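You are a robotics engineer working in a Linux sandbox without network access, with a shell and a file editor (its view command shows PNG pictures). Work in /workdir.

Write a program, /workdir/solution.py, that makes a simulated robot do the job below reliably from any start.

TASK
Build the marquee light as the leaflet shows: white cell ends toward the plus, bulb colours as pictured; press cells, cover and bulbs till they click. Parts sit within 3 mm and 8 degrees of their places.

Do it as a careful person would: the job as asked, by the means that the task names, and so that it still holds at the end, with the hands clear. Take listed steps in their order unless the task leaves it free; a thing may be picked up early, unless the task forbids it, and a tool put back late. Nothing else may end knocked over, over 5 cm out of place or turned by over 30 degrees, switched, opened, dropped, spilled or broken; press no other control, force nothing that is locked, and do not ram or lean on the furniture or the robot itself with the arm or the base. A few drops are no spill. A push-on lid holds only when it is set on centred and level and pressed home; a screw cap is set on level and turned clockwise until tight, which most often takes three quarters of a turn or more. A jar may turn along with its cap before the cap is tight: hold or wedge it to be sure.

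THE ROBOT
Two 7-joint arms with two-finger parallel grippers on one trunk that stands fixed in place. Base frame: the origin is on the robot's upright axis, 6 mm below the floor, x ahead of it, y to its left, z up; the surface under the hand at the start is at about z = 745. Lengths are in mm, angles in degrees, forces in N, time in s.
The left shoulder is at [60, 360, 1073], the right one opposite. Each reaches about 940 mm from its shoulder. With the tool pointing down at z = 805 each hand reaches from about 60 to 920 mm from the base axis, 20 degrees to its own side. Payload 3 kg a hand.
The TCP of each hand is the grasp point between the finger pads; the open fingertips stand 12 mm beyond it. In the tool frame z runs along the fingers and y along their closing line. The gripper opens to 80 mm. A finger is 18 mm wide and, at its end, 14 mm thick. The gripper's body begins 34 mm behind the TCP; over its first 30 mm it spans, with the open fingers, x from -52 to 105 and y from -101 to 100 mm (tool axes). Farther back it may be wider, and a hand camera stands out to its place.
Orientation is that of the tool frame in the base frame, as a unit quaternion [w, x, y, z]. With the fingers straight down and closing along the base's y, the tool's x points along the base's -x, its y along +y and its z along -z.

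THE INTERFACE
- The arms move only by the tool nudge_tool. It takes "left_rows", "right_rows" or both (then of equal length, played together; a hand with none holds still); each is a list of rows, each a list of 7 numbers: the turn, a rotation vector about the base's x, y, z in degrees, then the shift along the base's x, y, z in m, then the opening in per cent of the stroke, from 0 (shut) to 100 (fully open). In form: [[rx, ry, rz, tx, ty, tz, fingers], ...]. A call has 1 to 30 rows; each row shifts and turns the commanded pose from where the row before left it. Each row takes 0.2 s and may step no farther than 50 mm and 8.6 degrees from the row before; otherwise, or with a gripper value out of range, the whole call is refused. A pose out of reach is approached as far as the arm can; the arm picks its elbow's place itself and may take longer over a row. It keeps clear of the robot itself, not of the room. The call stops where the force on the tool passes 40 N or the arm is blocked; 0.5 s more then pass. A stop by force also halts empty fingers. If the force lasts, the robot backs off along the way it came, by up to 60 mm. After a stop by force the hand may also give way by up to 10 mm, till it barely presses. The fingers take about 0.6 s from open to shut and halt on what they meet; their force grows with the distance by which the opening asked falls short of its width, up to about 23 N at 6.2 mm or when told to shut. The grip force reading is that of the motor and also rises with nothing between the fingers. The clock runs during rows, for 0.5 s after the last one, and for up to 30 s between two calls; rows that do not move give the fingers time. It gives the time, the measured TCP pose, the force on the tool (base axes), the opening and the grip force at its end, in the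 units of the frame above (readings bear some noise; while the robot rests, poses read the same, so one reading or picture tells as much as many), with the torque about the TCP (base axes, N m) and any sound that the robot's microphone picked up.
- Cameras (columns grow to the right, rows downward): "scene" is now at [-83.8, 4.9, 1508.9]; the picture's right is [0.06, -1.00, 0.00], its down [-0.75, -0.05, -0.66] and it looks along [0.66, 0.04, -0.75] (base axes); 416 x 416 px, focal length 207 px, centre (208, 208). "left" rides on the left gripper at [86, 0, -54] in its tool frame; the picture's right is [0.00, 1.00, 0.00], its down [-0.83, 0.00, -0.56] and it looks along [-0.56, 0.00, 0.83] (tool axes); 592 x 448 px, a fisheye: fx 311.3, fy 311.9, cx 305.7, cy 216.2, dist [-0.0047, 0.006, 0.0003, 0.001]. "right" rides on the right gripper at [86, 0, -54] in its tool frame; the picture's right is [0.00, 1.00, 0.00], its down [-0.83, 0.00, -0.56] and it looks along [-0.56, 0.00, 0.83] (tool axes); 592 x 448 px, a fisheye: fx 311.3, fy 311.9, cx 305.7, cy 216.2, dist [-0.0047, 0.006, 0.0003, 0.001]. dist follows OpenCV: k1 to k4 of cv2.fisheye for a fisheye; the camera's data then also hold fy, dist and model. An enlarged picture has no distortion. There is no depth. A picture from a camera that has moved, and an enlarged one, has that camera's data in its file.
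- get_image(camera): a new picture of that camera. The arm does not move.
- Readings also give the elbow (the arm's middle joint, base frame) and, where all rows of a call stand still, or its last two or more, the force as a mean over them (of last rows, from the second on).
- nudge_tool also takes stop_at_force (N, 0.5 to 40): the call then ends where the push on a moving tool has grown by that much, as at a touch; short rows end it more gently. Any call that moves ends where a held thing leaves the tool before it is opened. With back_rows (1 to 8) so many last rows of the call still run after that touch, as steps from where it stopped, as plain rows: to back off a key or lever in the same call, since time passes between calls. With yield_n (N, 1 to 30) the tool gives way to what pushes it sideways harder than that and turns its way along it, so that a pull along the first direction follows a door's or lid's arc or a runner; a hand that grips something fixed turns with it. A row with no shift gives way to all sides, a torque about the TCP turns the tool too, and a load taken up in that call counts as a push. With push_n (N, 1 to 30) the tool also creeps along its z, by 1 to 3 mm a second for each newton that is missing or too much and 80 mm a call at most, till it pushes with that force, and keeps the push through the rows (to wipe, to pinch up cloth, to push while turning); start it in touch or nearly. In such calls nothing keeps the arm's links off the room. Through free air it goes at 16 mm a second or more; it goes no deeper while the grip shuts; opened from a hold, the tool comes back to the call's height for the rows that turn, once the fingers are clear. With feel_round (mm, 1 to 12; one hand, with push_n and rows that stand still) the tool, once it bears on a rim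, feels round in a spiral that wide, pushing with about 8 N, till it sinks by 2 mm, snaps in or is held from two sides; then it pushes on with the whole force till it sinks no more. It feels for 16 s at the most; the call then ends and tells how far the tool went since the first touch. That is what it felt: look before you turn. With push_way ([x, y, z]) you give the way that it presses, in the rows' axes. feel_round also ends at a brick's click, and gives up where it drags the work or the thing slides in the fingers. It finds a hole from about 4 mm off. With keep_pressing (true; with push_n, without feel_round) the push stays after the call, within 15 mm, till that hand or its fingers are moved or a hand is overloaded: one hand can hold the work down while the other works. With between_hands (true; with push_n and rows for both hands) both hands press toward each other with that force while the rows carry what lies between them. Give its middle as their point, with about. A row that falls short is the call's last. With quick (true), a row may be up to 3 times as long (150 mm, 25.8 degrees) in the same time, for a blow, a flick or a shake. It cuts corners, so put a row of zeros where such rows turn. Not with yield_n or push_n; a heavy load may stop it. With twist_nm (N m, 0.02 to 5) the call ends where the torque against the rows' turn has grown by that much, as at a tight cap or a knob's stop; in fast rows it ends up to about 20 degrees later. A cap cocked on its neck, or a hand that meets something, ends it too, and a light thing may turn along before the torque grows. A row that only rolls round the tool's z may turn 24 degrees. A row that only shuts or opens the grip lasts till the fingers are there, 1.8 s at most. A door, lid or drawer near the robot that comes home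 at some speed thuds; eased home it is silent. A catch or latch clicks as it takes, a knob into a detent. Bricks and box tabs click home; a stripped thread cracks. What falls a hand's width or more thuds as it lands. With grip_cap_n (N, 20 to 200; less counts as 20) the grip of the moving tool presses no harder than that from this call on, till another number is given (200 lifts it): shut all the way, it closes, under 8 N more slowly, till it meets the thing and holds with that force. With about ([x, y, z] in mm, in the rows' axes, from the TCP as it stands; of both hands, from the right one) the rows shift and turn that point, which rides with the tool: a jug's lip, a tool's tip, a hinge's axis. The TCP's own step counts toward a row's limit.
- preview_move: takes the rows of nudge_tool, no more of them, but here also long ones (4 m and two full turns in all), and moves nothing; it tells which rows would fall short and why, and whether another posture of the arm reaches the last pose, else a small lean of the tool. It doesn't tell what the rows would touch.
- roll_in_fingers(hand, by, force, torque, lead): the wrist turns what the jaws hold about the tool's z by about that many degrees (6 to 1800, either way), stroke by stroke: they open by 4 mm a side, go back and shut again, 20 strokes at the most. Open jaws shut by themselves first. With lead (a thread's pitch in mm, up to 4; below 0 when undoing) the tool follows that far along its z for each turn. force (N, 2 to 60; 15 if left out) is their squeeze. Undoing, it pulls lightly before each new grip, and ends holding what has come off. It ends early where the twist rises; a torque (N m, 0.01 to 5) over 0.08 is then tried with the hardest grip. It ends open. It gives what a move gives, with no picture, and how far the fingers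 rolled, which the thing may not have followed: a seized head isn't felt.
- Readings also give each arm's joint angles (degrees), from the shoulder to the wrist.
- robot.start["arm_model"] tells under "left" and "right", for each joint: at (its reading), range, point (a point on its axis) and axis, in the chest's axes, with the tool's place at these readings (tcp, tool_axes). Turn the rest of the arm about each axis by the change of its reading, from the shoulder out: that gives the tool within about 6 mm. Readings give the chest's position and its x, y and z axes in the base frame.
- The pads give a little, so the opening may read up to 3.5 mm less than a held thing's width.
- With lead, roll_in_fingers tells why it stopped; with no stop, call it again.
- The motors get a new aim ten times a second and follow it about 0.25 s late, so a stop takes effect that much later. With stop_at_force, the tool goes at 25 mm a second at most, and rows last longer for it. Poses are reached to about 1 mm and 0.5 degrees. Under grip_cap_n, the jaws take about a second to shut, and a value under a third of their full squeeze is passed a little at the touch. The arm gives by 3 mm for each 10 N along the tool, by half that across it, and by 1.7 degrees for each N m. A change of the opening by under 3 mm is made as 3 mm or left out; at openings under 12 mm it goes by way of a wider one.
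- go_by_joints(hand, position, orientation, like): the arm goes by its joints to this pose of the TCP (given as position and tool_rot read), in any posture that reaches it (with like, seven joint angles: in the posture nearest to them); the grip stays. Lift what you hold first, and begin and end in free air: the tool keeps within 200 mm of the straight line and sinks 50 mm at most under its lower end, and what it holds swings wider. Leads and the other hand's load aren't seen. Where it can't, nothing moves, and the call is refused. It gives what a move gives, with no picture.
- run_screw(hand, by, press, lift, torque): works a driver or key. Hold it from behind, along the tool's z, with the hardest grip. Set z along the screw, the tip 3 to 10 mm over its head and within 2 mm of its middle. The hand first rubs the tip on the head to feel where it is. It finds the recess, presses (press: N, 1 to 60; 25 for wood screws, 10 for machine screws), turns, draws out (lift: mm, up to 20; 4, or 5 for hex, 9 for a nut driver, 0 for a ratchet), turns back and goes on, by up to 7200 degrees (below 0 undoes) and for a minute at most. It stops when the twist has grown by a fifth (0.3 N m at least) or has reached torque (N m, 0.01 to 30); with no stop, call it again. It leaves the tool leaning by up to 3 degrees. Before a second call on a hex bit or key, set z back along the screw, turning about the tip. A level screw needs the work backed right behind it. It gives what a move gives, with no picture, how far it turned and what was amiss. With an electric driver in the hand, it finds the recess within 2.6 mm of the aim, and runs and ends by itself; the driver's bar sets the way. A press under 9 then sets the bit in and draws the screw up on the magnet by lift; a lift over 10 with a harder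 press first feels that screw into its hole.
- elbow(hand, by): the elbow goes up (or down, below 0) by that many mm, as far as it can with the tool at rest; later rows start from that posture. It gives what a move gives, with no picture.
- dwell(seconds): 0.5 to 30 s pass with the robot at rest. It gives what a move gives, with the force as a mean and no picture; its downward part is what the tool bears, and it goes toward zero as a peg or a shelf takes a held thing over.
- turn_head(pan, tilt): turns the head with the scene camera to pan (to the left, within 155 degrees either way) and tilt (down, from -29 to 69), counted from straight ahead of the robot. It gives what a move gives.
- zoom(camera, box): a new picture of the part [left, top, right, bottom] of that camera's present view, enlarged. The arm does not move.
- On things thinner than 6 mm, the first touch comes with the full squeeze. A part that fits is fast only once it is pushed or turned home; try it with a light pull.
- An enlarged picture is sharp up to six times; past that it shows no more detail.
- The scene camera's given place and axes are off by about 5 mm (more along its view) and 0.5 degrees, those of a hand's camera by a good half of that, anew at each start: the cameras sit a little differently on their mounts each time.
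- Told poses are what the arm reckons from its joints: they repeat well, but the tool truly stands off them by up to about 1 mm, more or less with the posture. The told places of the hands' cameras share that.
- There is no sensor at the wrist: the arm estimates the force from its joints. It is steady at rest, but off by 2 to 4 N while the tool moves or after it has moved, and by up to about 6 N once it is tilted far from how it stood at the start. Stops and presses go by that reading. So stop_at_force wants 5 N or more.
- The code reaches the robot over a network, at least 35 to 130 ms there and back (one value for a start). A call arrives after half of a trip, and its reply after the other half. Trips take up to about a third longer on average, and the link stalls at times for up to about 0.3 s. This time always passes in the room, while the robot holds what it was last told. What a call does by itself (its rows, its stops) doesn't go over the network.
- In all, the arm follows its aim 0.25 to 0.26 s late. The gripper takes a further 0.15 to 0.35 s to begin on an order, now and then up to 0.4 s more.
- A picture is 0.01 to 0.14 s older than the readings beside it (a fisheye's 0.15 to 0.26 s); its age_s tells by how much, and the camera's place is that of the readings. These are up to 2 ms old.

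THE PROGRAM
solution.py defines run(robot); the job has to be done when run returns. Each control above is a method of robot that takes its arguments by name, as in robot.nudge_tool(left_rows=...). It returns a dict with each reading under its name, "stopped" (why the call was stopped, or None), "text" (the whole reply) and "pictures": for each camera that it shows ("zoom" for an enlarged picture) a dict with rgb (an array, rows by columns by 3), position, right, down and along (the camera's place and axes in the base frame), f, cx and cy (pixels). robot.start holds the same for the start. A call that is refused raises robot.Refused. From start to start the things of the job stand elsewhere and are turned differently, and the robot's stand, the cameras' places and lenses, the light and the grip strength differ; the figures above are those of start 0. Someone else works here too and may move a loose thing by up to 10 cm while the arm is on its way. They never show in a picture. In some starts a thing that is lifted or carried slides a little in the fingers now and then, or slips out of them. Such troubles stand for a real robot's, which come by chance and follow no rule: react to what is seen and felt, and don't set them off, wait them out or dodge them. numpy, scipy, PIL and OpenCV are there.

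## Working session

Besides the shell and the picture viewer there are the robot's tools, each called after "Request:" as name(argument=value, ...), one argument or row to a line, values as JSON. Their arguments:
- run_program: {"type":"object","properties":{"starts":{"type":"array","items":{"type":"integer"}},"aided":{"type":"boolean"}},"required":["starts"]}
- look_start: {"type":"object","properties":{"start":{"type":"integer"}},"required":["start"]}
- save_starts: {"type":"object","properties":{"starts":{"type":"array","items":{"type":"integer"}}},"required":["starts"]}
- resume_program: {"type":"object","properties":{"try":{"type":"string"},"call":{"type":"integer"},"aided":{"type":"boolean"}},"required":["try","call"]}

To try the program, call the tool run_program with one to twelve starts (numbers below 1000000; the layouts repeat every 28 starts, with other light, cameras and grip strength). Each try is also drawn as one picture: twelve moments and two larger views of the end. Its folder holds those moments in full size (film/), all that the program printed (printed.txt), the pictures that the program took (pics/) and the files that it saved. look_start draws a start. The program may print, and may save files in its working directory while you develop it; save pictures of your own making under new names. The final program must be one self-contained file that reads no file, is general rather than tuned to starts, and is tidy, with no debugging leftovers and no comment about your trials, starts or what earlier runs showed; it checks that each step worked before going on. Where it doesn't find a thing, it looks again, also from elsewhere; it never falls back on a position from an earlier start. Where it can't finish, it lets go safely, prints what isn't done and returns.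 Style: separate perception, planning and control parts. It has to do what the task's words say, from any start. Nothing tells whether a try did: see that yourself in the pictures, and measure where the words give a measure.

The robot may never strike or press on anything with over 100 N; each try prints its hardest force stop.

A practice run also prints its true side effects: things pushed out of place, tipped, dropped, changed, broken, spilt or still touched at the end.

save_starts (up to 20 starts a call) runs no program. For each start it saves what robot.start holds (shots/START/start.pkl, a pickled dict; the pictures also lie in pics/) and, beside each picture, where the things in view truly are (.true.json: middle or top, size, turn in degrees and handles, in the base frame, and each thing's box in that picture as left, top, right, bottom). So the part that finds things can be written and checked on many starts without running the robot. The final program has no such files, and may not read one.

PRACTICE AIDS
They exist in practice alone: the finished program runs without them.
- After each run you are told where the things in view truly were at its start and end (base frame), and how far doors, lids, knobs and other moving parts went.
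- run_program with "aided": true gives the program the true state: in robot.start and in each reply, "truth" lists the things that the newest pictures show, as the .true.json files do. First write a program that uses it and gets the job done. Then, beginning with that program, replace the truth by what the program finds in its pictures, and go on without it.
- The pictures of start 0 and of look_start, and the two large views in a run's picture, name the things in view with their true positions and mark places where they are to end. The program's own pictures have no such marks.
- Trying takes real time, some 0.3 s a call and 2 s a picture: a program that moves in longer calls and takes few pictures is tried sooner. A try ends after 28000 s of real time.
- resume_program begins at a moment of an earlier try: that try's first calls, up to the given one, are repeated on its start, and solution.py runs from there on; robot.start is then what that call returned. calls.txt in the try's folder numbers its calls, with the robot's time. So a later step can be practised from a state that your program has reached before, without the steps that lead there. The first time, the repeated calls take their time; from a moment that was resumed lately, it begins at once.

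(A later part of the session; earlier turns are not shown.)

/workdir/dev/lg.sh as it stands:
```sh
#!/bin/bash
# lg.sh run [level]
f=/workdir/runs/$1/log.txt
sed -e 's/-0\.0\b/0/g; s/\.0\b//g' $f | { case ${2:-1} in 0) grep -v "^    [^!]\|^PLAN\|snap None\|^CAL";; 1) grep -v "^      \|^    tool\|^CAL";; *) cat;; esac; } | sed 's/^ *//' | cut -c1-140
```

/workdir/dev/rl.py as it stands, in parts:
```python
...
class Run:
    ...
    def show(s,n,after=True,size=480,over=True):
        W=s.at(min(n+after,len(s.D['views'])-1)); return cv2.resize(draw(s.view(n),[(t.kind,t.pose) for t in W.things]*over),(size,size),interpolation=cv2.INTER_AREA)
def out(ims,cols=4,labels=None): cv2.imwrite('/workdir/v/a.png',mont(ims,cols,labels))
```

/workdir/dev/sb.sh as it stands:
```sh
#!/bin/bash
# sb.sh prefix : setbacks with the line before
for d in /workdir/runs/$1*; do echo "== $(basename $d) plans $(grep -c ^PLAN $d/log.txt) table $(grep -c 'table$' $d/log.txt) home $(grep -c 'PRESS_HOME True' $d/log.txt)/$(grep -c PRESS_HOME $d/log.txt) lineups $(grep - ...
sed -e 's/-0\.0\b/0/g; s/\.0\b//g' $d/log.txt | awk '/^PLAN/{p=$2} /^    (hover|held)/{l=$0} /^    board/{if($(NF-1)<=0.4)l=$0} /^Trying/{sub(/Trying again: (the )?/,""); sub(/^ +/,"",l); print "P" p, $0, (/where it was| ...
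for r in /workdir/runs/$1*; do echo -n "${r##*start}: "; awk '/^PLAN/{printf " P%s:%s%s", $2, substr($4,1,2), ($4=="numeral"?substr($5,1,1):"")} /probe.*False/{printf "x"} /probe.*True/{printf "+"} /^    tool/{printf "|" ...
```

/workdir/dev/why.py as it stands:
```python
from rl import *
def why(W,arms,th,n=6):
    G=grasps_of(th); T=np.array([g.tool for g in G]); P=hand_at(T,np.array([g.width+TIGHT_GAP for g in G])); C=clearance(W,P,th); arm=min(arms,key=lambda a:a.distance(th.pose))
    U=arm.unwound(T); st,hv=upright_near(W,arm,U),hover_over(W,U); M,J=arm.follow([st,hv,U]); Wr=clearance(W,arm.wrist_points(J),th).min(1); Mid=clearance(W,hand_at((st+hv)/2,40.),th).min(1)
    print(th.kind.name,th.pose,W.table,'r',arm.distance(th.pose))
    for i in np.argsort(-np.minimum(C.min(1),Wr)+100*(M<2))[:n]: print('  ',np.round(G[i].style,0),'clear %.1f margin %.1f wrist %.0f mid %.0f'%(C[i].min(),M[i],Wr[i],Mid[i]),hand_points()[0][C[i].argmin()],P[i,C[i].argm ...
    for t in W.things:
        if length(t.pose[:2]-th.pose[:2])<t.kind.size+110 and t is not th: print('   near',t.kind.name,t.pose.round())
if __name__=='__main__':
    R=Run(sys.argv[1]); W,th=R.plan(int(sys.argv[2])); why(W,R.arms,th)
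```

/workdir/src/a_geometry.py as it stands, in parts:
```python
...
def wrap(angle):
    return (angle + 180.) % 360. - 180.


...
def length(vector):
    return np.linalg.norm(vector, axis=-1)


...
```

Request:
run_program(
  starts=[56,57,58,60,63,68,69,70,71,78,80,81],
)

```text
start 56: the program ran to its end; ended at 1564 s after 1040 calls; force stops 0; side effects: none; picture: runs/025_start56/film.png
truly, at the start (base frame, mm): marquee board middle [729.0, 98.0, 762.0], turned -6.0 degrees; gold numeral one middle [646.0, 433.0, 753.0], turned -164.0 degrees; gold numeral five middle [779.0, 312.0, 753.0], turned -12.0 degrees; pink globe bulb middle [840.0, -155.0, 757.0], turned -166.0 degrees; yellow globe bulb middle [787.0, -144.0, 757.0], turned 126.0 degrees; teal globe bulb middle [641.0, -310.0, 757.0], turned 11.0 degrees; pink globe bulb middle [689.0, -349.0, 757.0], turned -104.0 degrees; yellow globe bulb middle [805.0, -220.0, 757.0], turned -22.0 degrees; teal globe bulb middle [539.0, -323.0, 757.0], turned -71.0 degrees; pink globe bulb middle [563.0, -61.0, 757.0], turned -98.0 degrees; yellow globe bulb middle [814.0, -331.0, 757.0], turned 125.0 degrees; teal globe bulb middle [563.0, 127.0, 757.0], turned -22.0 degrees; pink globe bulb middle [465.0, -314.0, 757.0], turned -64.0 degrees; yellow globe bulb middle [524.0, 76.0, 757.0], turned -81.0 degrees; teal globe bulb middle [540.0, -253.0, 757.0], turned -10.0 degrees; light cell middle [423.0, -13.0, 755.0], turned 70.0 degrees
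truly, at the end (base frame, mm): marquee board middle [725.0, 100.0, 762.0], turned -6.0 degrees; gold numeral one middle [644.0, 129.0, 769.0], turned -6.0 degrees; gold numeral five middle [775.0, 116.0, 769.0], turned -6.0 degrees; pink globe bulb middle [747.0, 184.0, 783.0], turned 66.0 degrees; yellow globe bulb middle [780.0, 54.0, 783.0], turned -142.0 degrees; teal globe bulb middle [790.0, 130.0, 783.0], turned 121.0 degrees; pink globe bulb middle [809.0, 89.0, 783.0], turned -144.0 degrees; yellow globe bulb middle [743.0, 132.0, 783.0], turned 176.0 degrees; teal globe bulb middle [734.0, 66.0, 783.0], turned 160.0 degrees; pink globe bulb middle [662.0, 193.0, 783.0], turned -174.0 degrees; yellow globe bulb middle [821.0, 176.0, 783.0], turned 102.0 degrees; teal globe bulb middle [653.0, 106.0, 783.0], turned -141.0 degrees; pink globe bulb middle [648.0, 64.0, 783.0], turned 51.0 degrees; yellow globe bulb middle [657.0, 150.0, 783.0], turned -67.0 degrees; teal globe bulb middle [784.0, 180.0, 783.0], turned 150.0 degrees; light cell middle [744.0, 7.0, 771.0], turned -6.0 degrees

start 57: the program ran to its end; ended at 1518 s after 930 calls; force stops 0; side effects: none; picture: runs/025_start57/film.png
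truly, at the start (base frame, mm): marquee board middle [729.0, 44.0, 762.0], turned 75.0 degrees; gold numeral one middle [853.0, 403.0, 753.0], turned 68.0 degrees; gold numeral five middle [752.0, 267.0, 753.0], turned 87.0 degrees; pink globe bulb middle [870.0, -266.0, 756.0], turned 38.0 degrees; yellow globe bulb middle [460.0, -72.0, 756.0], turned -91.0 degrees; teal globe bulb middle [799.0, -304.0, 756.0], turned -36.0 degrees; pink globe bulb middle [683.0, -179.0, 768.0], turned -104.0 degrees; yellow globe bulb middle [423.0, -197.0, 756.0], turned -138.0 degrees; teal globe bulb middle [868.0, -56.0, 756.0], turned 42.0 degrees; pink globe bulb middle [446.0, -139.0, 756.0], turned -46.0 degrees; yellow globe bulb middle [412.0, -261.0, 756.0], turned -98.0 degrees; teal globe bulb middle [652.0, -393.0, 756.0], turned -100.0 degrees; pink globe bulb middle [703.0, -353.0, 756.0], turned -177.0 degrees; yellow globe bulb middle [826.0, -161.0, 756.0], turned 142.0 degrees; teal globe bulb middle [610.0, -348.0, 756.0], turned -56.0 degrees; light cell middle [544.0, -44.0, 754.0], turned -31.0 degrees
truly, at the end (base frame, mm): marquee board middle [696.0, 64.0, 762.0], turned 81.0 degrees; gold numeral one middle [662.0, -15.0, 769.0], turned 81.0 degrees; gold numeral five middle [683.0, 116.0, 769.0], turned 80.0 degrees; pink globe bulb middle [712.0, 147.0, 783.0], turned -170.0 degrees; yellow globe bulb middle [626.0, 165.0, 783.0], turned 147.0 degrees; teal globe bulb middle [620.0, 128.0, 783.0], turned -110.0 degrees; pink globe bulb middle [599.0, 7.0, 783.0], turned 7.0 degrees; yellow globe bulb middle [665.0, 84.0, 783.0], turned 90.0 degrees; teal globe bulb middle [685.0, -7.0, 783.0], turned 127.0 degrees; pink globe bulb middle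 [728.0, -14.0, 783.0], turned 130.0 degrees; yellow globe bulb middle [746.0, 116.0, 783.0], turned -179.0 degrees; teal globe bulb middle [731.0, 72.0, 783.0], turned -162.0 degrees; pink globe bulb middle [613.0, 92.0, 783.0], turned -172.0 degrees; yellow globe bulb middle [642.0, 0.0, 783.0], turned 100.0 degrees; teal globe bulb middle [670.0, 131.0, 783.0], turned -137.0 degrees; light cell middle [790.0, 78.0, 770.0], turned 81.0 degrees

start 58: the program ran to its end; ended at 1468 s after 914 calls; force stops 0; side effects: none; picture: runs/025_start58/film.png
truly, at the start (base frame, mm): marquee board middle [649.0, 193.0, 747.0], turned 87.0 degrees; gold numeral one middle [641.0, 558.0, 738.0], turned -91.0 degrees; gold numeral five middle [568.0, 418.0, 738.0], turned 81.0 degrees; pink globe bulb middle [693.0, -256.0, 741.0], turned 174.0 degrees; yellow globe bulb middle [800.0, 116.0, 742.0], turned 154.0 degrees; teal globe bulb middle [532.0, -151.0, 741.0], turned 100.0 degrees; pink globe bulb middle [636.0, -234.0, 741.0], turned 37.0 degrees; yellow globe bulb middle [913.0, -99.0, 741.0], turned -3.0 degrees; teal globe bulb middle [410.0, -92.0, 741.0], turned 87.0 degrees; pink globe bulb middle [844.0, -193.0, 742.0], turned 28.0 degrees; yellow globe bulb middle [448.0, 35.0, 742.0], turned -158.0 degrees; teal globe bulb middle [466.0, -172.0, 742.0], turned 11.0 degrees; pink globe bulb middle [783.0, -174.0, 742.0], turned 15.0 degrees; yellow globe bulb middle [787.0, 26.0, 742.0], turned 47.0 degrees; teal globe bulb middle [472.0, 101.0, 742.0], turned -138.0 degrees; light cell middle [827.0, -112.0, 739.0], turned -50.0 degrees
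truly, at the end (base frame, mm): marquee board middle [647.0, 192.0, 747.0], turned 87.0 degrees; gold numeral one middle [621.0, 110.0, 754.0], turned 87.0 degrees; gold numeral five middle [628.0, 242.0, 754.0], turned 87.0 degrees; pink globe bulb middle [653.0, 277.0, 768.0], turned -109.0 degrees; yellow globe bulb middle [600.0, 122.0, 768.0], turned 130.0 degrees; teal globe bulb middle [563.0, 247.0, 768.0], turned 99.0 degrees; pink globe bulb middle [687.0, 118.0, 768.0], turned 135.0 degrees; yellow globe bulb middle [690.0, 249.0, 768.0], turned -140.0 degrees; teal globe bulb middle [613.0, 256.0, 768.0], turned -123.0 degrees; pink globe bulb middle [561.0, 210.0, 768.0], turned -161.0 degrees; yellow globe bulb middle [613.0, 208.0, 768.0], turned 88.0 degrees; teal globe bulb middle [680.0, 203.0, 768.0], turned 86.0 degrees; pink globe bulb middle [557.0, 124.0, 768.0], turned 160.0 degrees; yellow globe bulb middle [565.0, 284.0, 768.0], turned 89.0 degrees; teal globe bulb middle [644.0, 120.0, 768.0], turned 161.0 degrees; light cell middle [735.0, 159.0, 755.0], turned 88.0 degrees

start 60: the program ran to its end; ended at 689 s after 431 calls; force stops 0; side effects: none; picture: runs/025_start60/film.png
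truly, at the start (base frame, mm): marquee board middle [568.0, 494.0, 760.0], turned -60.0 degrees; gold numeral one middle [584.0, 868.0, 751.0], turned -145.0 degrees; gold numeral five middle [346.0, 676.0, 751.0], turned -99.0 degrees; pink globe bulb middle [785.0, 420.0, 755.0], turned 146.0 degrees; yellow globe bulb middle [398.0, 454.0, 755.0], turned 79.0 degrees; teal globe bulb middle [499.0, 211.0, 755.0], turned -132.0 degrees; pink globe bulb middle [960.0, 383.0, 755.0], turned -168.0 degrees; yellow globe bulb middle [747.0, 512.0, 755.0], turned 95.0 degrees; teal globe bulb middle [678.0, 610.0, 755.0], turned -159.0 degrees; pink globe bulb middle [658.0, 175.0, 755.0], turned 29.0 degrees; yellow globe bulb middle [860.0, 332.0, 755.0], turned 33.0 degrees; teal globe bulb middle [850.0, 94.0, 755.0], turned -85.0 degrees; yellow globe bulb middle [448.0, 384.0, 755.0], turned 83.0 degrees; teal globe bulb middle [656.0, 105.0, 755.0], turned -169.0 degrees; light cell middle [465.0, 265.0, 752.0], turned 122.0 degrees; light cell middle [586.0, 96.0, 752.0], turned 87.0 degrees
truly, at the end (base frame, mm): marquee board middle [568.0, 494.0, 760.0], turned -60.0 degrees; gold numeral one middle [544.0, 577.0, 767.0], turned -60.0 degrees; gold numeral five middle [610.0, 463.0, 767.0], turned -60.0 degrees; pink globe bulb middle [606.0, 600.0, 781.0], turned 126.0 degrees; yellow globe bulb middle [398.0, 454.0, 755.0], turned 79.0 degrees; teal globe bulb middle [499.0, 211.0, 755.0], turned -132.0 degrees; pink globe bulb middle [960.0, 383.0, 755.0], turned -168.0 degrees; yellow globe bulb middle [747.0, 512.0, 755.0], turned 95.0 degrees; teal globe bulb middle [678.0, 610.0, 755.0], turned -159.0 degrees; pink globe bulb middle [493.0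, 534.0, 781.0], turned 13.0 degrees; yellow globe bulb middle [860.0, 332.0, 755.0], turned 33.0 degrees; teal globe bulb middle [850.0, 94.0, 755.0], turned -85.0 degrees; yellow globe bulb middle [448.0, 384.0, 755.0], turned 83.0 degrees; teal globe bulb middle [656.0, 105.0, 755.0], turned -169.0 degrees; light cell middle [475.0, 474.0, 768.0], turned -60.0 degrees; light cell middle [504.0, 424.0, 769.0], turned -60.0 degrees

start 63: the program ran to its end; ended at 1669 s after 1029 calls; force stops 0; side effects: none; picture: runs/025_start63/film.png
truly, at the start (base frame, mm): marquee board middle [778.0, 139.0, 747.0], turned 175.0 degrees; gold numeral one middle [665.0, 499.0, 738.0], turned -36.0 degrees; gold numeral five middle [881.0, 373.0, 738.0], turned -5.0 degrees; pink globe bulb middle [769.0, -301.0, 741.0], turned 116.0 degrees; yellow globe bulb middle [691.0, -327.0, 741.0], turned -59.0 degrees; teal globe bulb middle [782.0, -175.0, 753.0], turned -96.0 degrees; pink globe bulb middle [504.0, -157.0, 741.0], turned 73.0 degrees; yellow globe bulb middle [887.0, -202.0, 741.0], turned -107.0 degrees; teal globe bulb middle [896.0, -122.0, 741.0], turned 97.0 degrees; pink globe bulb middle [582.0, 99.0, 741.0], turned 177.0 degrees; yellow globe bulb middle [511.0, -254.0, 741.0], turned 78.0 degrees; teal globe bulb middle [642.0, -301.0, 741.0], turned -82.0 degrees; pink globe bulb middle [522.0, -107.0, 741.0], turned -14.0 degrees; yellow globe bulb middle [701.0, -5.0, 741.0], turned -24.0 degrees; teal globe bulb middle [557.0, -175.0, 741.0], turned -8.0 degrees; light cell middle [590.0, 5.0, 739.0], turned 50.0 degrees
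truly, at the end (base frame, mm): marquee board middle [737.0, 148.0, 747.0], turned 178.0 degrees; gold numeral one middle [819.0, 124.0, 754.0], turned 178.0 degrees; gold numeral five middle [688.0, 128.0, 754.0], turned 178.0 degrees; pink globe bulb middle [652.0, 153.0, 767.0], turned 180.0 degrees; yellow globe bulb middle [679.0, 190.0, 767.0], turned -149.0 degrees; teal globe bulb middle [683.0, 63.0, 767.0], turned -62.0 degrees; pink globe bulb middle [810.0, 189.0, 767.0], turned -133.0 degrees; yellow globe bulb middle [646.0, 64.0, 767.0], turned -169.0 degrees; teal globe bulb middle [809.0, 146.0, 767.0], turned 52.0 degrees; pink globe bulb middle [806.0, 59.0, 767.0], turned -171.0 degrees; yellow globe bulb middle [721.0, 114.0, 767.0], turned -171.0 degrees; teal globe bulb middle [725.0, 181.0, 767.0], turned -146.0 degrees; pink globe bulb middle [720.0, 62.0, 767.0], turned -170.0 degrees; yellow globe bulb middle [808.0, 102.0, 767.0], turned 125.0 degrees; teal globe bulb middle [674.0, 113.0, 767.0], turned 136.0 degrees; light cell middle [769.0, 237.0, 755.0], turned 178.0 degrees

start 68: the program ran to its end; ended at 1555 s after 954 calls; force stops 0; side effects: none; picture: runs/025_start68/film.png
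truly, at the start (base frame, mm): marquee board middle [649.0, 108.0, 752.0], turned -91.0 degrees; gold numeral one middle [593.0, 413.0, 743.0], turned -168.0 degrees; gold numeral five middle [757.0, 346.0, 743.0], turned 162.0 degrees; pink globe bulb middle [500.0, -187.0, 747.0], turned 1.0 degrees; yellow globe bulb middle [611.0, -41.0, 747.0], turned 74.0 degrees; teal globe bulb middle [794.0, 15.0, 747.0], turned 115.0 degrees; pink globe bulb middle [472.0, -275.0, 747.0], turned 122.0 degrees; yellow globe bulb middle [931.0, -250.0, 747.0], turned -8.0 degrees; teal globe bulb middle [713.0, -48.0, 747.0], turned -155.0 degrees; pink globe bulb middle [486.0, -29.0, 747.0], turned -63.0 degrees; yellow globe bulb middle [814.0, 108.0, 747.0], turned -39.0 degrees; teal globe bulb middle [808.0, -68.0, 747.0], turned 55.0 degrees; pink globe bulb middle [846.0, -211.0, 747.0], turned -157.0 degrees; yellow globe bulb middle [818.0, -151.0, 747.0], turned -41.0 degrees; teal globe bulb middle [446.0, -125.0, 747.0], turned 52.0 degrees; light cell middle [573.0, -261.0, 745.0], turned 180.0 degrees
truly, at the end (base frame, mm): marquee board middle [646.0, 108.0, 752.0], turned -91.0 degrees; gold numeral one middle [668.0, 191.0, 759.0], turned -91.0 degrees; gold numeral five middle [666.0, 59.0, 759.0], turned -91.0 degrees; pink globe bulb middle [732.0, 93.0, 773.0], turned 47.0 degrees; yellow globe bulb middle [690.0, 180.0, 773.0], turned -13.0 degrees; teal globe bulb middle [731.0, 56.0, 773.0], turned 53.0 degrees; pink globe bulb middle [603.0, 181.0, 773.0], turned 167.0 degrees; yellow globe bulb middle [605.0, 49.0, 773.0], turned -83.0 degrees; teal globe bulb middle [646.0, 180.0, 773.0], turned -19.0 degrees; pink globe bulb middle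 [642.0, 23.0, 773.0], turned -173.0 degrees; yellow globe bulb middle [730.0, 19.0, 773.0], turned 83.0 degrees; teal globe bulb middle [613.0, 96.0, 773.0], turned 174.0 degrees; pink globe bulb middle [733.0, 179.0, 773.0], turned 36.0 degrees; yellow globe bulb middle [680.0, 93.0, 773.0], turned -108.0 degrees; teal globe bulb middle [682.0, 46.0, 773.0], turned 58.0 degrees; light cell middle [555.0, 81.0, 761.0], turned -91.0 degrees

start 69: the program ran to its end; ended at 1575 s after 1000 calls; force stops 0; side effects: none; picture: runs/025_start69/film.png
truly, at the start (base frame, mm): marquee board middle [654.0, 250.0, 758.0], turned -81.0 degrees; gold numeral one middle [673.0, 674.0, 749.0], turned -44.0 degrees; gold numeral five middle [503.0, 501.0, 749.0], turned 22.0 degrees; pink globe bulb middle [797.0, -181.0, 753.0], turned -103.0 degrees; yellow globe bulb middle [708.0, -262.0, 753.0], turned -112.0 degrees; teal globe bulb middle [649.0, -32.0, 753.0], turned 115.0 degrees; pink globe bulb middle [477.0, 134.0, 752.0], turned -125.0 degrees; yellow globe bulb middle [523.0, -164.0, 752.0], turned 82.0 degrees; teal globe bulb middle [659.0, 99.0, 753.0], turned 140.0 degrees; pink globe bulb middle [513.0, -59.0, 753.0], turned -82.0 degrees; yellow globe bulb middle [470.0, 86.0, 752.0], turned 115.0 degrees; teal globe bulb middle [597.0, -192.0, 753.0], turned 76.0 degrees; pink globe bulb middle [879.0, -39.0, 753.0], turned -28.0 degrees; yellow globe bulb middle [776.0, 105.0, 753.0], turned 156.0 degrees; teal globe bulb middle [828.0, 190.0, 753.0], turned 56.0 degrees; light cell middle [870.0, 69.0, 750.0], turned -73.0 degrees
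truly, at the end (base frame, mm): marquee board middle [653.0, 249.0, 758.0], turned -81.0 degrees; gold numeral one middle [660.0, 334.0, 765.0], turned -81.0 degrees; gold numeral five middle [681.0, 203.0, 765.0], turned -81.0 degrees; pink globe bulb middle [740.0, 249.0, 779.0], turned 33.0 degrees; yellow globe bulb middle [622.0, 184.0, 779.0], turned 162.0 degrees; teal globe bulb middle [699.0, 193.0, 779.0], turned 45.0 degrees; pink globe bulb middle [664.0, 164.0, 779.0], turned -172.0 degrees; yellow globe bulb middle [688.0, 239.0, 779.0], turned -6.0 degrees; teal globe bulb middle [640.0, 320.0, 779.0], turned -2.0 degrees; pink globe bulb middle [598.0, 313.0, 779.0], turned -125.0 degrees; yellow globe bulb middle [752.0, 176.0, 779.0], turned 69.0 degrees; teal globe bulb middle [622.0, 230.0, 779.0], turned 174.0 degrees; pink globe bulb middle [726.0, 334.0, 779.0], turned 41.0 degrees; yellow globe bulb middle [683.0, 327.0, 779.0], turned 29.0 degrees; teal globe bulb middle [746.0, 212.0, 779.0], turned 115.0 degrees; light cell middle [568.0, 206.0, 767.0], turned -81.0 degrees

start 70: the program ran to its end; ended at 1356 s after 853 calls; force stops 0; side effects: none; picture: runs/025_start70/film.png
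truly, at the start (base frame, mm): marquee board middle [430.0, 271.0, 753.0], turned 83.0 degrees; gold numeral one middle [536.0, 744.0, 744.0], turned 34.0 degrees; gold numeral five middle [525.0, 510.0, 744.0], turned -70.0 degrees; pink globe bulb middle [335.0, 77.0, 747.0], turned 59.0 degrees; yellow globe bulb middle [499.0, 87.0, 747.0], turned -138.0 degrees; teal globe bulb middle [728.0, -43.0, 747.0], turned -160.0 degrees; pink globe bulb middle [578.0, -207.0, 747.0], turned 149.0 degrees; yellow globe bulb middle [408.0, -220.0, 747.0], turned -82.0 degrees; teal globe bulb middle [343.0, -177.0, 747.0], turned 0.0 degrees; pink globe bulb middle [538.0, -161.0, 747.0], turned -64.0 degrees; yellow globe bulb middle [666.0, -17.0, 747.0], turned -82.0 degrees; teal globe bulb middle [706.0, -87.0, 747.0], turned -10.0 degrees; pink globe bulb middle [722.0, 102.0, 747.0], turned 31.0 degrees; yellow globe bulb middle [672.0, -184.0, 747.0], turned 142.0 degrees; teal globe bulb middle [284.0, 87.0, 747.0], turned -80.0 degrees; light cell middle [381.0, -34.0, 745.0], turned 174.0 degrees
truly, at the end (base frame, mm): marquee board middle [428.0, 272.0, 753.0], turned 83.0 degrees; gold numeral one middle [398.0, 192.0, 760.0], turned 83.0 degrees; gold numeral five middle [413.0, 323.0, 760.0], turned 83.0 degrees; pink globe bulb middle [464.0, 195.0, 773.0], turned 130.0 degrees; yellow globe bulb middle [476.0, 326.0, 773.0], turned -14.0 degrees; teal globe bulb middle [463.0, 281.0, 773.0], turned 71.0 degrees; pink globe bulb middle [345.0, 296.0, 773.0], turned -170.0 degrees; yellow globe bulb middle [354.0, 369.0, 773.0], turned -148.0 degrees; teal globe bulb middle [399.0, 338.0, 773.0], turned 41.0 degrees; pink globe bulb middle [334.0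, 211.0, 773.0], turned 180.0 degrees; yellow globe bulb middle [377.0, 205.0, 773.0], turned 172.0 degrees; teal globe bulb middle [349.0, 333.0, 773.0], turned -121.0 degrees; pink globe bulb middle [441.0, 356.0, 773.0], turned -11.0 degrees; yellow globe bulb middle [397.0, 291.0, 773.0], turned 160.0 degrees; teal globe bulb middle [421.0, 200.0, 773.0], turned -160.0 degrees; light cell middle [514.0, 232.0, 761.0], turned 83.0 degrees

start 71: the program ran to its end; ended at 1422 s after 926 calls; force stops 0; side effects: none; picture: runs/025_start71/film.png
truly, at the start (base frame, mm): marquee board middle [576.0, 135.0, 756.0], turned -94.0 degrees; gold numeral one middle [591.0, 463.0, 747.0], turned -59.0 degrees; gold numeral five middle [837.0, 274.0, 747.0], turned 84.0 degrees; pink globe bulb middle [503.0, -217.0, 750.0], turned 178.0 degrees; yellow globe bulb middle [841.0, 52.0, 750.0], turned -53.0 degrees; teal globe bulb middle [889.0, 72.0, 750.0], turned -70.0 degrees; pink globe bulb middle [751.0, 35.0, 750.0], turned -122.0 degrees; yellow globe bulb middle [648.0, -291.0, 750.0], turned 169.0 degrees; teal globe bulb middle [753.0, -32.0, 750.0], turned 164.0 degrees; pink globe bulb middle [484.0, -53.0, 750.0], turned 86.0 degrees; yellow globe bulb middle [571.0, -200.0, 750.0], turned -160.0 degrees; teal globe bulb middle [775.0, 144.0, 750.0], turned -80.0 degrees; pink globe bulb middle [592.0, -35.0, 750.0], turned -28.0 degrees; yellow globe bulb middle [856.0, -21.0, 750.0], turned -47.0 degrees; teal globe bulb middle [586.0, -262.0, 750.0], turned -74.0 degrees; light cell middle [590.0, -320.0, 748.0], turned -122.0 degrees
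truly, at the end (base frame, mm): marquee board middle [574.0, 135.0, 756.0], turned -94.0 degrees; gold numeral one middle [602.0, 216.0, 763.0], turned -95.0 degrees; gold numeral five middle [591.0, 84.0, 763.0], turned -95.0 degrees; pink globe bulb middle [659.0, 115.0, 776.0], turned -148.0 degrees; yellow globe bulb middle [622.0, 204.0, 776.0], turned -39.0 degrees; teal globe bulb middle [606.0, 70.0, 776.0], turned 55.0 degrees; pink globe bulb middle [565.0, 51.0, 776.0], turned -172.0 degrees; yellow globe bulb middle [529.0, 79.0, 776.0], turned -78.0 degrees; teal globe bulb middle [579.0, 207.0, 776.0], turned -40.0 degrees; pink globe bulb middle [665.0, 200.0, 776.0], turned -17.0 degrees; yellow globe bulb middle [607.0, 118.0, 776.0], turned -96.0 degrees; teal globe bulb middle [656.0, 78.0, 776.0], turned 60.0 degrees; pink globe bulb middle [536.0, 210.0, 776.0], turned 170.0 degrees; yellow globe bulb middle [653.0, 41.0, 776.0], turned -23.0 degrees; teal globe bulb middle [724.0, -63.0, 750.0], turned 45.0 degrees; light cell middle [487.0, 171.0, 764.0], turned -94.0 degrees

start 78: the program ran to its end; ended at 1465 s after 930 calls; force stops 0; side effects: none; picture: runs/025_start78/film.png
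truly, at the start (base frame, mm): marquee board middle [677.0, -62.0, 746.0], turned 73.0 degrees; gold numeral one middle [928.0, 243.0, 737.0], turned -83.0 degrees; gold numeral five middle [677.0, 229.0, 737.0], turned -28.0 degrees; pink globe bulb middle [415.0, -480.0, 741.0], turned 142.0 degrees; yellow globe bulb middle [737.0, -248.0, 741.0], turned 100.0 degrees; teal globe bulb middle [808.0, -481.0, 741.0], turned 164.0 degrees; pink globe bulb middle [507.0, -97.0, 741.0], turned -17.0 degrees; yellow globe bulb middle [784.0, -395.0, 741.0], turned -63.0 degrees; teal globe bulb middle [811.0, -174.0, 741.0], turned 54.0 degrees; pink globe bulb middle [499.0, -375.0, 741.0], turned 103.0 degrees; yellow globe bulb middle [417.0, -310.0, 741.0], turned -121.0 degrees; teal globe bulb middle [429.0, -246.0, 741.0], turned 178.0 degrees; pink globe bulb middle [802.0, -324.0, 741.0], turned 129.0 degrees; yellow globe bulb middle [739.0, -541.0, 741.0], turned -164.0 degrees; teal globe bulb middle [464.0, -199.0, 741.0], turned 16.0 degrees; light cell middle [831.0, -271.0, 738.0], turned -32.0 degrees
truly, at the end (base frame, mm): marquee board middle [676.0, -61.0, 746.0], turned 73.0 degrees; gold numeral one middle [632.0, -134.0, 753.0], turned 73.0 degrees; gold numeral five middle [670.0, -8.0, 753.0], turned 73.0 degrees; pink globe bulb middle [702.0, 20.0, 767.0], turned 137.0 degrees; yellow globe bulb middle [614.0, -118.0, 767.0], turned 150.0 degrees; teal globe bulb middle [711.0, -58.0, 767.0], turned 90.0 degrees; pink globe bulb middle [572.0, -105.0, 767.0], turned 147.0 degrees; yellow globe bulb middle [618.0, 48.0, 767.0], turned 162.0 degrees; teal globe bulb middle [656.0, -130.0, 767.0], turned 122.0 degrees; pink globe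 bulb middle [597.0, -23.0, 767.0], turned 170.0 degrees; yellow globe bulb middle [647.0, -37.0, 767.0], turned 148.0 degrees; teal globe bulb middle [658.0, 9.0, 767.0], turned -145.0 degrees; pink globe bulb middle [697.0, -142.0, 767.0], turned 110.0 degrees; yellow globe bulb middle [731.0, -15.0, 767.0], turned 74.0 degrees; teal globe bulb middle [608.0, 13.0, 767.0], turned 73.0 degrees; light cell middle [770.0, -59.0, 754.0], turned 74.0 degrees

start 80: the program ran to its end; ended at 1717 s after 1084 calls; force stops 0; side effects: none; picture: runs/025_start80/film.png
truly, at the start (base frame, mm): marquee board middle [664.0, 139.0, 755.0], turned -86.0 degrees; gold numeral one middle [733.0, 523.0, 746.0], turned -46.0 degrees; gold numeral five middle [532.0, 395.0, 746.0], turned -65.0 degrees; pink globe bulb middle [627.0, -186.0, 750.0], turned 50.0 degrees; yellow globe bulb middle [604.0, -267.0, 750.0], turned 129.0 degrees; teal globe bulb middle [820.0, 15.0, 750.0], turned -131.0 degrees; pink globe bulb middle [723.0, -313.0, 750.0], turned -67.0 degrees; yellow globe bulb middle [603.0, -19.0, 750.0], turned 169.0 degrees; teal globe bulb middle [472.0, -98.0, 750.0], turned -151.0 degrees; pink globe bulb middle [862.0, -231.0, 750.0], turned 94.0 degrees; yellow globe bulb middle [496.0, 98.0, 750.0], turned -20.0 degrees; teal globe bulb middle [611.0, -336.0, 750.0], turned 141.0 degrees; pink globe bulb middle [693.0, -21.0, 750.0], turned -6.0 degrees; yellow globe bulb middle [843.0, -51.0, 750.0], turned -175.0 degrees; teal globe bulb middle [850.0, -92.0, 750.0], turned 28.0 degrees; light cell middle [600.0, -78.0, 754.0], turned -83.0 degrees
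truly, at the end (base frame, mm): marquee board middle [661.0, 139.0, 755.0], turned -86.0 degrees; gold numeral one middle [676.0, 223.0, 762.0], turned -86.0 degrees; gold numeral five middle [685.0, 91.0, 762.0], turned -86.0 degrees; pink globe bulb middle [741.0, 217.0, 776.0], turned 58.0 degrees; yellow globe bulb middle [625.0, 76.0, 776.0], turned -157.0 degrees; teal globe bulb middle [655.0, 210.0, 776.0], turned -14.0 degrees; pink globe bulb middle [664.0, 54.0, 776.0], turned -173.0 degrees; yellow globe bulb middle [699.0, 214.0, 776.0], turned -38.0 degrees; teal globe bulb middle [702.0, 79.0, 776.0], turned 70.0 degrees; pink globe bulb middle [748.0, 131.0, 776.0], turned 75.0 degrees; yellow globe bulb middle [753.0, 57.0, 776.0], turned -162.0 degrees; teal globe bulb middle [750.0, 94.0, 776.0], turned -120.0 degrees; pink globe bulb middle [612.0, 207.0, 776.0], turned 160.0 degrees; yellow globe bulb middle [696.0, 126.0, 776.0], turned 11.0 degrees; teal globe bulb middle [629.0, 123.0, 776.0], turned -175.0 degrees; light cell middle [569.0, 161.0, 763.0], turned -85.0 degrees

start 81: the program ran to its end; ended at 1486 s after 944 calls; force stops 0; side effects: none; picture: runs/025_start81/film.png
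truly, at the start (base frame, mm): marquee board middle [554.0, -86.0, 765.0], turned -3.0 degrees; gold numeral one middle [704.0, 251.0, 756.0], turned 21.0 degrees; gold numeral five middle [822.0, 45.0, 756.0], turned -7.0 degrees; pink globe bulb middle [781.0, -431.0, 759.0], turned -171.0 degrees; yellow globe bulb middle [503.0, -389.0, 759.0], turned 53.0 degrees; teal globe bulb middle [399.0, -421.0, 759.0], turned -114.0 degrees; pink globe bulb middle [824.0, -207.0, 759.0], turned 65.0 degrees; yellow globe bulb middle [644.0, -587.0, 759.0], turned 89.0 degrees; teal globe bulb middle [453.0, -546.0, 759.0], turned 22.0 degrees; pink globe bulb middle [704.0, -530.0, 759.0], turned 153.0 degrees; yellow globe bulb middle [567.0, -545.0, 759.0], turned -109.0 degrees; teal globe bulb middle [799.0, -292.0, 759.0], turned 153.0 degrees; pink globe bulb middle [790.0, -139.0, 759.0], turned -16.0 degrees; yellow globe bulb middle [543.0, -445.0, 759.0], turned -87.0 degrees; teal globe bulb middle [462.0, -454.0, 759.0], turned -71.0 degrees; light cell middle [430.0, -366.0, 757.0], turned -20.0 degrees
truly, at the end (base frame, mm): marquee board middle [552.0, -86.0, 765.0], turned -3.0 degrees; gold numeral one middle [470.0, -61.0, 772.0], turned -3.0 degrees; gold numeral five middle [602.0, -67.0, 772.0], turned -3.0 degrees; pink globe bulb middle [570.0, -1.0, 785.0], turned -15.0 degrees; yellow globe bulb middle [482.0, -39.0, 785.0], turned 64.0 degrees; teal globe bulb middle [607.0, -2.0, 785.0], turned -14.0 degrees; pink globe bulb middle [478.0, -126.0, 785.0], turned 23.0 degrees; yellow globe bulb middle [610.0, -129.0, 785.0], turned 13.0 degrees; teal globe bulb middle [564.0, -119.0, 785.0], turned -40.0 degrees; pink globe bulb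 middle [637.0, -92.0, 785.0], turned -77.0 degrees; yellow globe bulb middle [569.0, -53.0, 785.0], turned 10.0 degrees; teal globe bulb middle [480.0, -83.0, 785.0], turned -140.0 degrees; pink globe bulb middle [484.0, 4.0, 785.0], turned -13.0 degrees; yellow globe bulb middle [644.0, -4.0, 785.0], turned 147.0 degrees; teal globe bulb middle [616.0, -52.0, 785.0], turned 147.0 degrees; light cell middle [519.0, -174.0, 773.0], turned -2.0 degrees
```

```bash
cd /workdir; dev/sb.sh 025 | grep -v "^All parts\|^END"; tail -32 runs/025_start60/log.txt | cut -c1-150 | uniq -f2; dev/lg.sh 025_start71 1 | tail -32
```

```text
== 025_start56 plans 22 table 4 home 6/6 lineups 17 missed 0 daring 0
P2 fingers missed the cell 
== 025_start57 plans 20 table 2 home 2/2 lineups 17 missed 0 daring 0
SHIFT board left [728.8 43.6 746.4 75.2 0 0] [696.6 67.5 746.4 75.2 0 0] 11.5
P4    ! 371.1 None  the held thing left the tool; the commanded  [770.5 285.4 850.7] [0.7 0.6 -0.1] 0
P4 stopped in row 9 (left hand): the held thing left the tool; the commanded pose is now the measured one 
== 025_start58 plans 22 table 4 home 1/1 lineups 17 missed 0 daring 0
P3 fingers missed the cover 
== 025_start60 plans 22 table 2 home 1/1 lineups 8 missed 0 daring 0
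P10 there is no way to take the pink bulb 
P15 there is no way to take the pink bulb 
P18 there is no way to take the pink bulb 
P21 there is no way to take the pink bulb 
Stopping: dev failures
== 025_start63 plans 25 table 6 home 2/2 lineups 17 missed 1 daring 0
SHIFT board left [778.3 138.6 731.9 174.7 0 0] [738.9 145.4 731.9 174.7 0 0] 3
P5 numeral five has shifted in the fingers held v46 [0.7 -1.7 1.9] [-3 -1.7 0.6] 0.44 w 37.1
P5    ! 427.1 None  the force on the tool changed by as much as  [582.1 350 753.8] [2 -0.2 -0.3] 36.8
P13    ! 859.2 None  the force on the tool changed by as much as  [696.8 -0.6 754.6] [1.1 -1.6 0.7] 28
P13 stopped in row 9 (left hand): the force on the tool changed by as much as was asked; the commanded pose now lies on the row's line, as far along a
== 025_start68 plans 23 table 5 home 3/3 lineups 17 missed 0 daring 0
P6 pink bulb has shifted in the fingers held v58 [0.1 0.8 0.7] [-0.1 0 0] 0.47 w 20.6
== 025_start69 plans 26 table 8 home 2/2 lineups 17 missed 4 daring 0
P5    ! 378.9 None  the held thing left the tool; the commanded  [520.6 516.6 820.1] [1.7 -1.5 -3.9] 0
P5 stopped in row 5 (left hand): the held thing left the tool; the commanded pose is now the measured one 
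== 025_start70 plans 20 table 3 home 0/0 lineups 17 missed 1 daring 0
== 025_start71 plans 26 table 5 home 4/4 lineups 16 missed 4 daring 0
P21    ! 1319 None  the force on the tool changed by as much as  [709.3 -58.6 766.9] [1.2 -0.3 2.3] 22.8
P22    ! 1340.6 None  the force on the tool changed by as much as  [715.8 -59.5 768.8] [2.6 0.1 2.5] 37.5
P22 stopped in row 8 (right hand): the force on the tool changed by as much as was asked; the commanded pose now lies on the row's line, as far along 
P23    ! 1366.8 None  the force on the tool changed by as much as  [716.4 -59.4 768.8] [2.5 -0.3 3.3] 37.5
P23 stopped in row 8 (right hand): the force on the tool changed by as much as was asked; the commanded pose now lies on the row's line, as far along 
P24    ! 1389.1 None  the force on the tool changed by as much as  [717.6 -60.1 769.1] [1.8 -1 1] 37.2
P24 stopped in row 7 (right hand): the force on the tool changed by as much as was asked; the commanded pose now lies on the row's line, as far along 
P25    ! 1411.3 None  the force on the tool changed by as much as  [716 -59.7 768.8] [2.6 -0.8 2.8] 37.5
P25 stopped in row 8 (right hand): the force on the tool changed by as much as was asked; the commanded pose now lies on the row's line, as far along 
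Stopping: dev failures
== 025_start78 plans 23 table 6 home 0/0 lineups 17 missed 8 daring 0
P4    ! 382.5 None  the force on the tool changed by as much as  [921.5 231.4 758.4] [-0.1 -0.8 1.2] 51.2
P4 stopped in row 9 (left hand): the force on the tool changed by as much as was asked; the commanded pose now lies on the row's line, as far along as
== 025_start80 plans 26 table 7 home 5/5 lineups 17 missed 5 daring 0
P13    ! 781.6 None  the force on the tool changed by as much as  [719.9 -305.6 759.9] [-1.5 -2 0.2] 37.4
P13 stopped in row 12 (right hand): the force on the tool changed by as much as was asked; the commanded pose now lies on the row's line, as far along
== 025_start81 plans 23 table 5 home 2/2 lineups 17 missed 7 daring 0
P2 cover is not where it was hover v30 [4.4 -3.2 0 0.1 0 0] 0.28
P6    ! 475.8 None  the arm was blocked (forearm on something ou [783.8 -133.1 772.2] [0.2 -1.2 -0.3] 20.5
56: 57: 58: 60: 63: P21:te|x+ 68: 69: P15:ye|x+ P22:te|x+ P25:te|xx+ 70: P14:ye|x+ 71: P12:ye|xxx+ P17:te|x+ 78: P2:co|xxxxxxx+ P7:pi|x+ 80: P23:te|xxxxx+ 81: P4:nuf|xx+ P6:pi|xxxx+ P15:ye|x+ 
       insert err [0.2 -0.2 -0.0] z 7.5 F [-0.3 -1.6 2.5] 20.7
       insert err [0.0 -0.0 -0.2] z 4.3 F [0.2 -0.8 2.3] 20.7
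       insert err [0.2 -0.1 0.5] z 2.0 F [-0.1 -1.4 1.9] 20.7
    probe [652.1 528.1] True
       press err [0.7 -0.0 2.0] z 2.0 F [0.4 -1.0 4.7] 20.7
       press err [1.2 0.0 3.4] z 1.9 F [1.3 -2.4 6.7] 20.7
       press err [1.7 0.3 4.9] z 1.8 F [1.3 -2.0 11.6] 20.7
       press err [2.2 0.5 6.5] z 1.8 F [0.5 -1.5 13.0] 20.7
       press err [2.7 0.7 7.9] z 1.7 F [1.1 -1.3 16.6] 20.7
    ! 628.1 snap None [651.9 527.7 792.4] [2.2 -1.0 16.8] 20.7
       press err [3.0 0.5 8.7] z 0.9 F [2.2 -1.0 16.8] 20.7
       press err [0.4 -0.2 1.5] z 0.9 F [0.6 -2.6 3.5] 20.7
    board v72 [0.2 0.7 -0.6 0.1] 0.90 z745.1
PLAN 13 646.7 pink bulb [968.1 384.2 756.4 191.0 16.0 0.0] None
Trying again: there is no way to take the pink bulb
    board v74 [-0.1 0.0 -0.1 -0.0] 0.90 z745.0
PLAN 16 663.2 pink bulb [965.9 382.6 756.3 190.1 16.0 -0.0] None
Trying again: there is no way to take the pink bulb
    board v76 [0.1 0.1 0.1 0.0] 0.89 z745.1
PLAN 19 677.5 pink bulb [967.7 382.7 756.2 190.1 16.0 -0.0] None
Trying again: there is no way to take the pink bulb
Stopping: dev failures
Not done: 1 x pink bulb not fitted
Not done: 4 x yellow bulb not fitted
Not done: 4 x teal bulb not fitted
END sim 689 real 792 cpu 54
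board v120 [0.3 0.1 0.7 -0.1] 0.77 z740.2
held v122 [-0.1 0.2 -0.5] [0.1 0 0.1] 1.00 w 20.7
probe [609.1 73.6] True
! 1261.3 snap None [608.9 73.4 786.6] [-2.3 -3.8 15.7] 20.7
board v123 [0.2 0.2 -0.4 0] 0.90 z739.8
PLAN 20 1287.1 teal bulb [585.3 -256.7 757.2 282 16 0] right c=9.2 r=535 [0 0 0 140 -24 2.5 0] -> [708.9 -60 756.6 120 -24 0] table
hover v125 [0.7 2.4 -6.6 0 -0.6 0] 0.92
PLAN 21 1294.6 teal bulb [586.1 -254.3 750.7 282.1 15.4 0] right c=10.8 r=537 [0 0 0 135 36 2.5 0] -> [708.5 -59.1 756.9 115 35.6 0.4] table
hover v126 [-0.8 -1.5 0 0.6 0 0] 1.00
! 1319 None  the force on the tool changed by as much as  [709.3 -58.6 766.9] [1.2 -0.3 2.3] 22.8
PLAN 22 1328 teal bulb [717.7 -61.2 750.9 340.2 16 0] right c=0 r=720 [0 0 0 180 50 2.5 1] -> [539.9 120.2 786 85.6 -24 0] [13.2 -33]
hover v128 [0.3 0.3 0 -3.3 0 0] 1.00
! 1340.6 None  the force on the tool changed by as much as  [715.8 -59.5 768.8] [2.6 0.1 2.5] 37.5
Trying again: stopped in row 8 (right hand): the force on the tool changed by as much as was asked; the commanded pose now lies on the row's
board v129 [-0.6 -0.9 -1 0] 0.92 z738.8
PLAN 23 1354.4 teal bulb [718.1 -61.1 750.6 337.5 16 0] right c=3 r=721 [0 0 0 180 50 2.5 1] -> [539.4 119.3 785 85.6 -24 0] [13.2 -33]
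hover v131 [0.8 -0.4 0 -0.7 0 0] 1.00
! 1366.8 None  the force on the tool changed by as much as  [716.4 -59.4 768.8] [2.5 -0.3 3.3] 37.5
Trying again: stopped in row 8 (right hand): the force on the tool changed by as much as was asked; the commanded pose now lies on the row's
board v132 [0.2 0.2 0.2 0] 0.91 z739
PLAN 24 1380.7 teal bulb [717.7 -61.9 750.5 339.8 16 0] right c=3.4 r=722 [0 0 0 0 -29 2.5 1] -> [534.5 125.7 783 163.6 45 0] [13.2 -33]
hover v134 [0.7 1 0 1.1 0 0] 0.99
! 1389.1 None  the force on the tool changed by as much as  [717.6 -60.1 769.1] [1.8 -1 1] 37.2
Trying again: stopped in row 7 (right hand): the force on the tool changed by as much as was asked; the commanded pose now lies on the row's
board v135 [0 -0.1 0.3 0] 0.93 z739.3
PLAN 25 1398.7 teal bulb [718.2 -61.2 750.4 339.5 16 0] right c=6 r=721 [0 0 0 180 50 2.5 1] -> [539.5 119.5 785.5 85.6 -24 0] [13.2 -33]
hover v137 [-0.9 0.8 0 -2.5 0 0] 1.00
! 1411.3 None  the force on the tool changed by as much as  [716 -59.7 768.8] [2.6 -0.8 2.8] 37.5
Trying again: stopped in row 8 (right hand): the force on the tool changed by as much as was asked; the commanded pose now lies on the row's
Stopping: dev failures
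Not done: 1 x teal bulb not fitted
END sim 1422 real 1706 cpu 84
```

```bash
cd /workdir/dev && cat > t43.py <<'E'
from rl import *
R=Run('025_start71'); last=None
for i,d in enumerate(R.D['views']):
    if d['world']:
        p=[t[1] for t in d['world']['things'] if t[0]=='rack']; s=str(np.round(p[0][:4])) if p else None
        if p and (last is None or length(p[0][:2]-last[:2])>3 or abs(wrap(2*(p[0][3]-last[3])))>6): print(i,d['by'],s); last=p[0]
out([R.show(i,size=520) for i in (124,127)],2)
E
python3 t43.py; python3 why.py 025_start60 13; grep "^PLAN" ../runs/025_start60/log.txt | cut -c1-120 | sed -n 7,14p;  grep "^PLAN.*pink" ../runs/022_start32/log.txt | cut -c1-150
```

```text
16 ['inspect_board', 'look_at'] [ 707. -169.  739.   86.]
96 ['take', 'close_in'] [ 683. -189.  739.  176.]
pink bulb [968.05 384.2  756.38 190.98  16.     0.  ] 745.3951740695189 r 908.2729516791935
   [  6.   0.   0. 275. -12.   2.   0.] clear 10.1 margin -1.0 wrist 82 mid 12 [ 8.7  0.  12. ] [983. 383. 751.]
   [  6.   0.   0. 270. -24.   2.   0.] clear 9.3 margin -1.0 wrist 350 mid 26 [ 8.7  0.  12. ] [983. 384. 751.]
   [  6.   0.   0. 275. -24.   2.   0.] clear 9.3 margin -1.0 wrist 58 mid 18 [ 8.7  0.  12. ] [983. 386. 751.]
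   [  5.   0.   0. 285. -24.   2.   0.] clear 9.3 margin -1.0 wrist 413 mid 1 [ 8.7  0.  12. ] [983. 390. 751.]
   [  5.   0.   0. 255. -24.   2.   0.] clear 9.3 margin -1.0 wrist 117 mid 37 [ 8.7  0.  12. ] [983. 379. 751.]
   [  6.   0.   0. 260. -24.   2.   0.] clear 9.3 margin -1.0 wrist 84 mid 34 [ 8.7  0.  12. ] [983. 381. 751.]
   near yellow bulb [856. 328. 756.  33.  16.  -0.]
PLAN 6 385.8 pink bulb [429.1 615.8 756.5 233.9 16.0 -0.0] left c=0.0 r=452 [0.0 0.0 0.0 180.0 50.0 2.5 1.0] -> [603.8 6
PLAN 7 467.7 pink bulb [652.3 172.2 756.5 30.2 16.0 0.0] left c=0.0 r=619 [0.0 0.0 0.0 180.0 50.0 2.5 1.0] -> [497.7 535
PLAN 8 524.9 pink bulb [967.6 382.8 756.5 190.1 16.0 -0.0] None
PLAN 9 524.9 pink bulb [967.6 382.8 756.5 190.1 16.0 -0.0] None
PLAN 10 524.9 pink bulb [967.6 382.8 756.5 190.1 16.0 -0.0] None
PLAN 11 539.5 pink bulb [915.7 217.2 756.5 43.0 16.0 -0.0] left c=9.1 r=865 [0.0 0.0 0.0 160.0 50.0 2.5 0.0] -> [459.5 6
PLAN 12 586.6 pink bulb [458.1 689.7 756.5 282.3 16.0 0.0] left c=0.0 r=518 [0.0 0.0 0.0 180.0 50.0 2.5 1.0] -> [652.9 5
PLAN 13 646.7 pink bulb [968.1 384.2 756.4 191.0 16.0 0.0] None
PLAN 8 503.4 pink bulb [694.5 -67.5 745.7 65.5 16.0 0.0] left c=8.0 r=765 [0.0 0.0 0.0 150.0 22.0 2.5 0.0] -> [483.6 315.2 751.2 30.0 22.0 -0.0] table
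PLAN 9 555.0 pink bulb [483.8 315.6 745.7 236.2 16.0 0.0] left c=0.0 r=428 [0.0 0.0 0.0 180.0 50.0 2.5 1.0] -> [701.3 190.6 780.5 152.9 -24.0 0.0] [-7
PLAN 10 615.1 pink bulb [427.5 -142.1 745.6 344.2 16.0 -0.0] left c=7.0 r=622 [0.0 0.0 0.0 180.0 -12.0 2.5 0.0] -> [484.0 315.5 750.8 40.0 -12.0 -0.0]
PLAN 11 657.5 pink bulb [484.6 314.6 745.6 218.1 16.0 0.0] left c=0.0 r=429 [0.0 0.0 0.0 180.0 50.0 2.5 1.0] -> [575.4 224.2 780.4 152.9 -24.0 0.0] [-
PLAN 12 721.8 pink bulb [800.2 -216.2 745.5 146.9 16.0 0.0] right c=9.9 r=754 [0.0 0.0 0.0 315.0 -24.0 2.5 0.0] -> [409.0 90.3 751.2 -5.0 -24.0 -0.0] 
PLAN 13 760.9 pink bulb [411.7 88.6 745.5 34.3 16.0 0.0] left c=0.0 r=443 [0.0 0.0 0.0 180.0 50.0 2.5 1.0] -> [679.2 109.6 780.5 -177.1 -24.0 0.0] [14
PLAN 14 864.6 pink bulb [645.0 -297.0 745.4 -2.5 16.0 -0.0] right c=2.8 r=588 [0.0 0.0 0.0 0.0 -24.0 2.5 1.0] -> [565.3 65.5 777.6 164.9 50.0 0.0] [85
```

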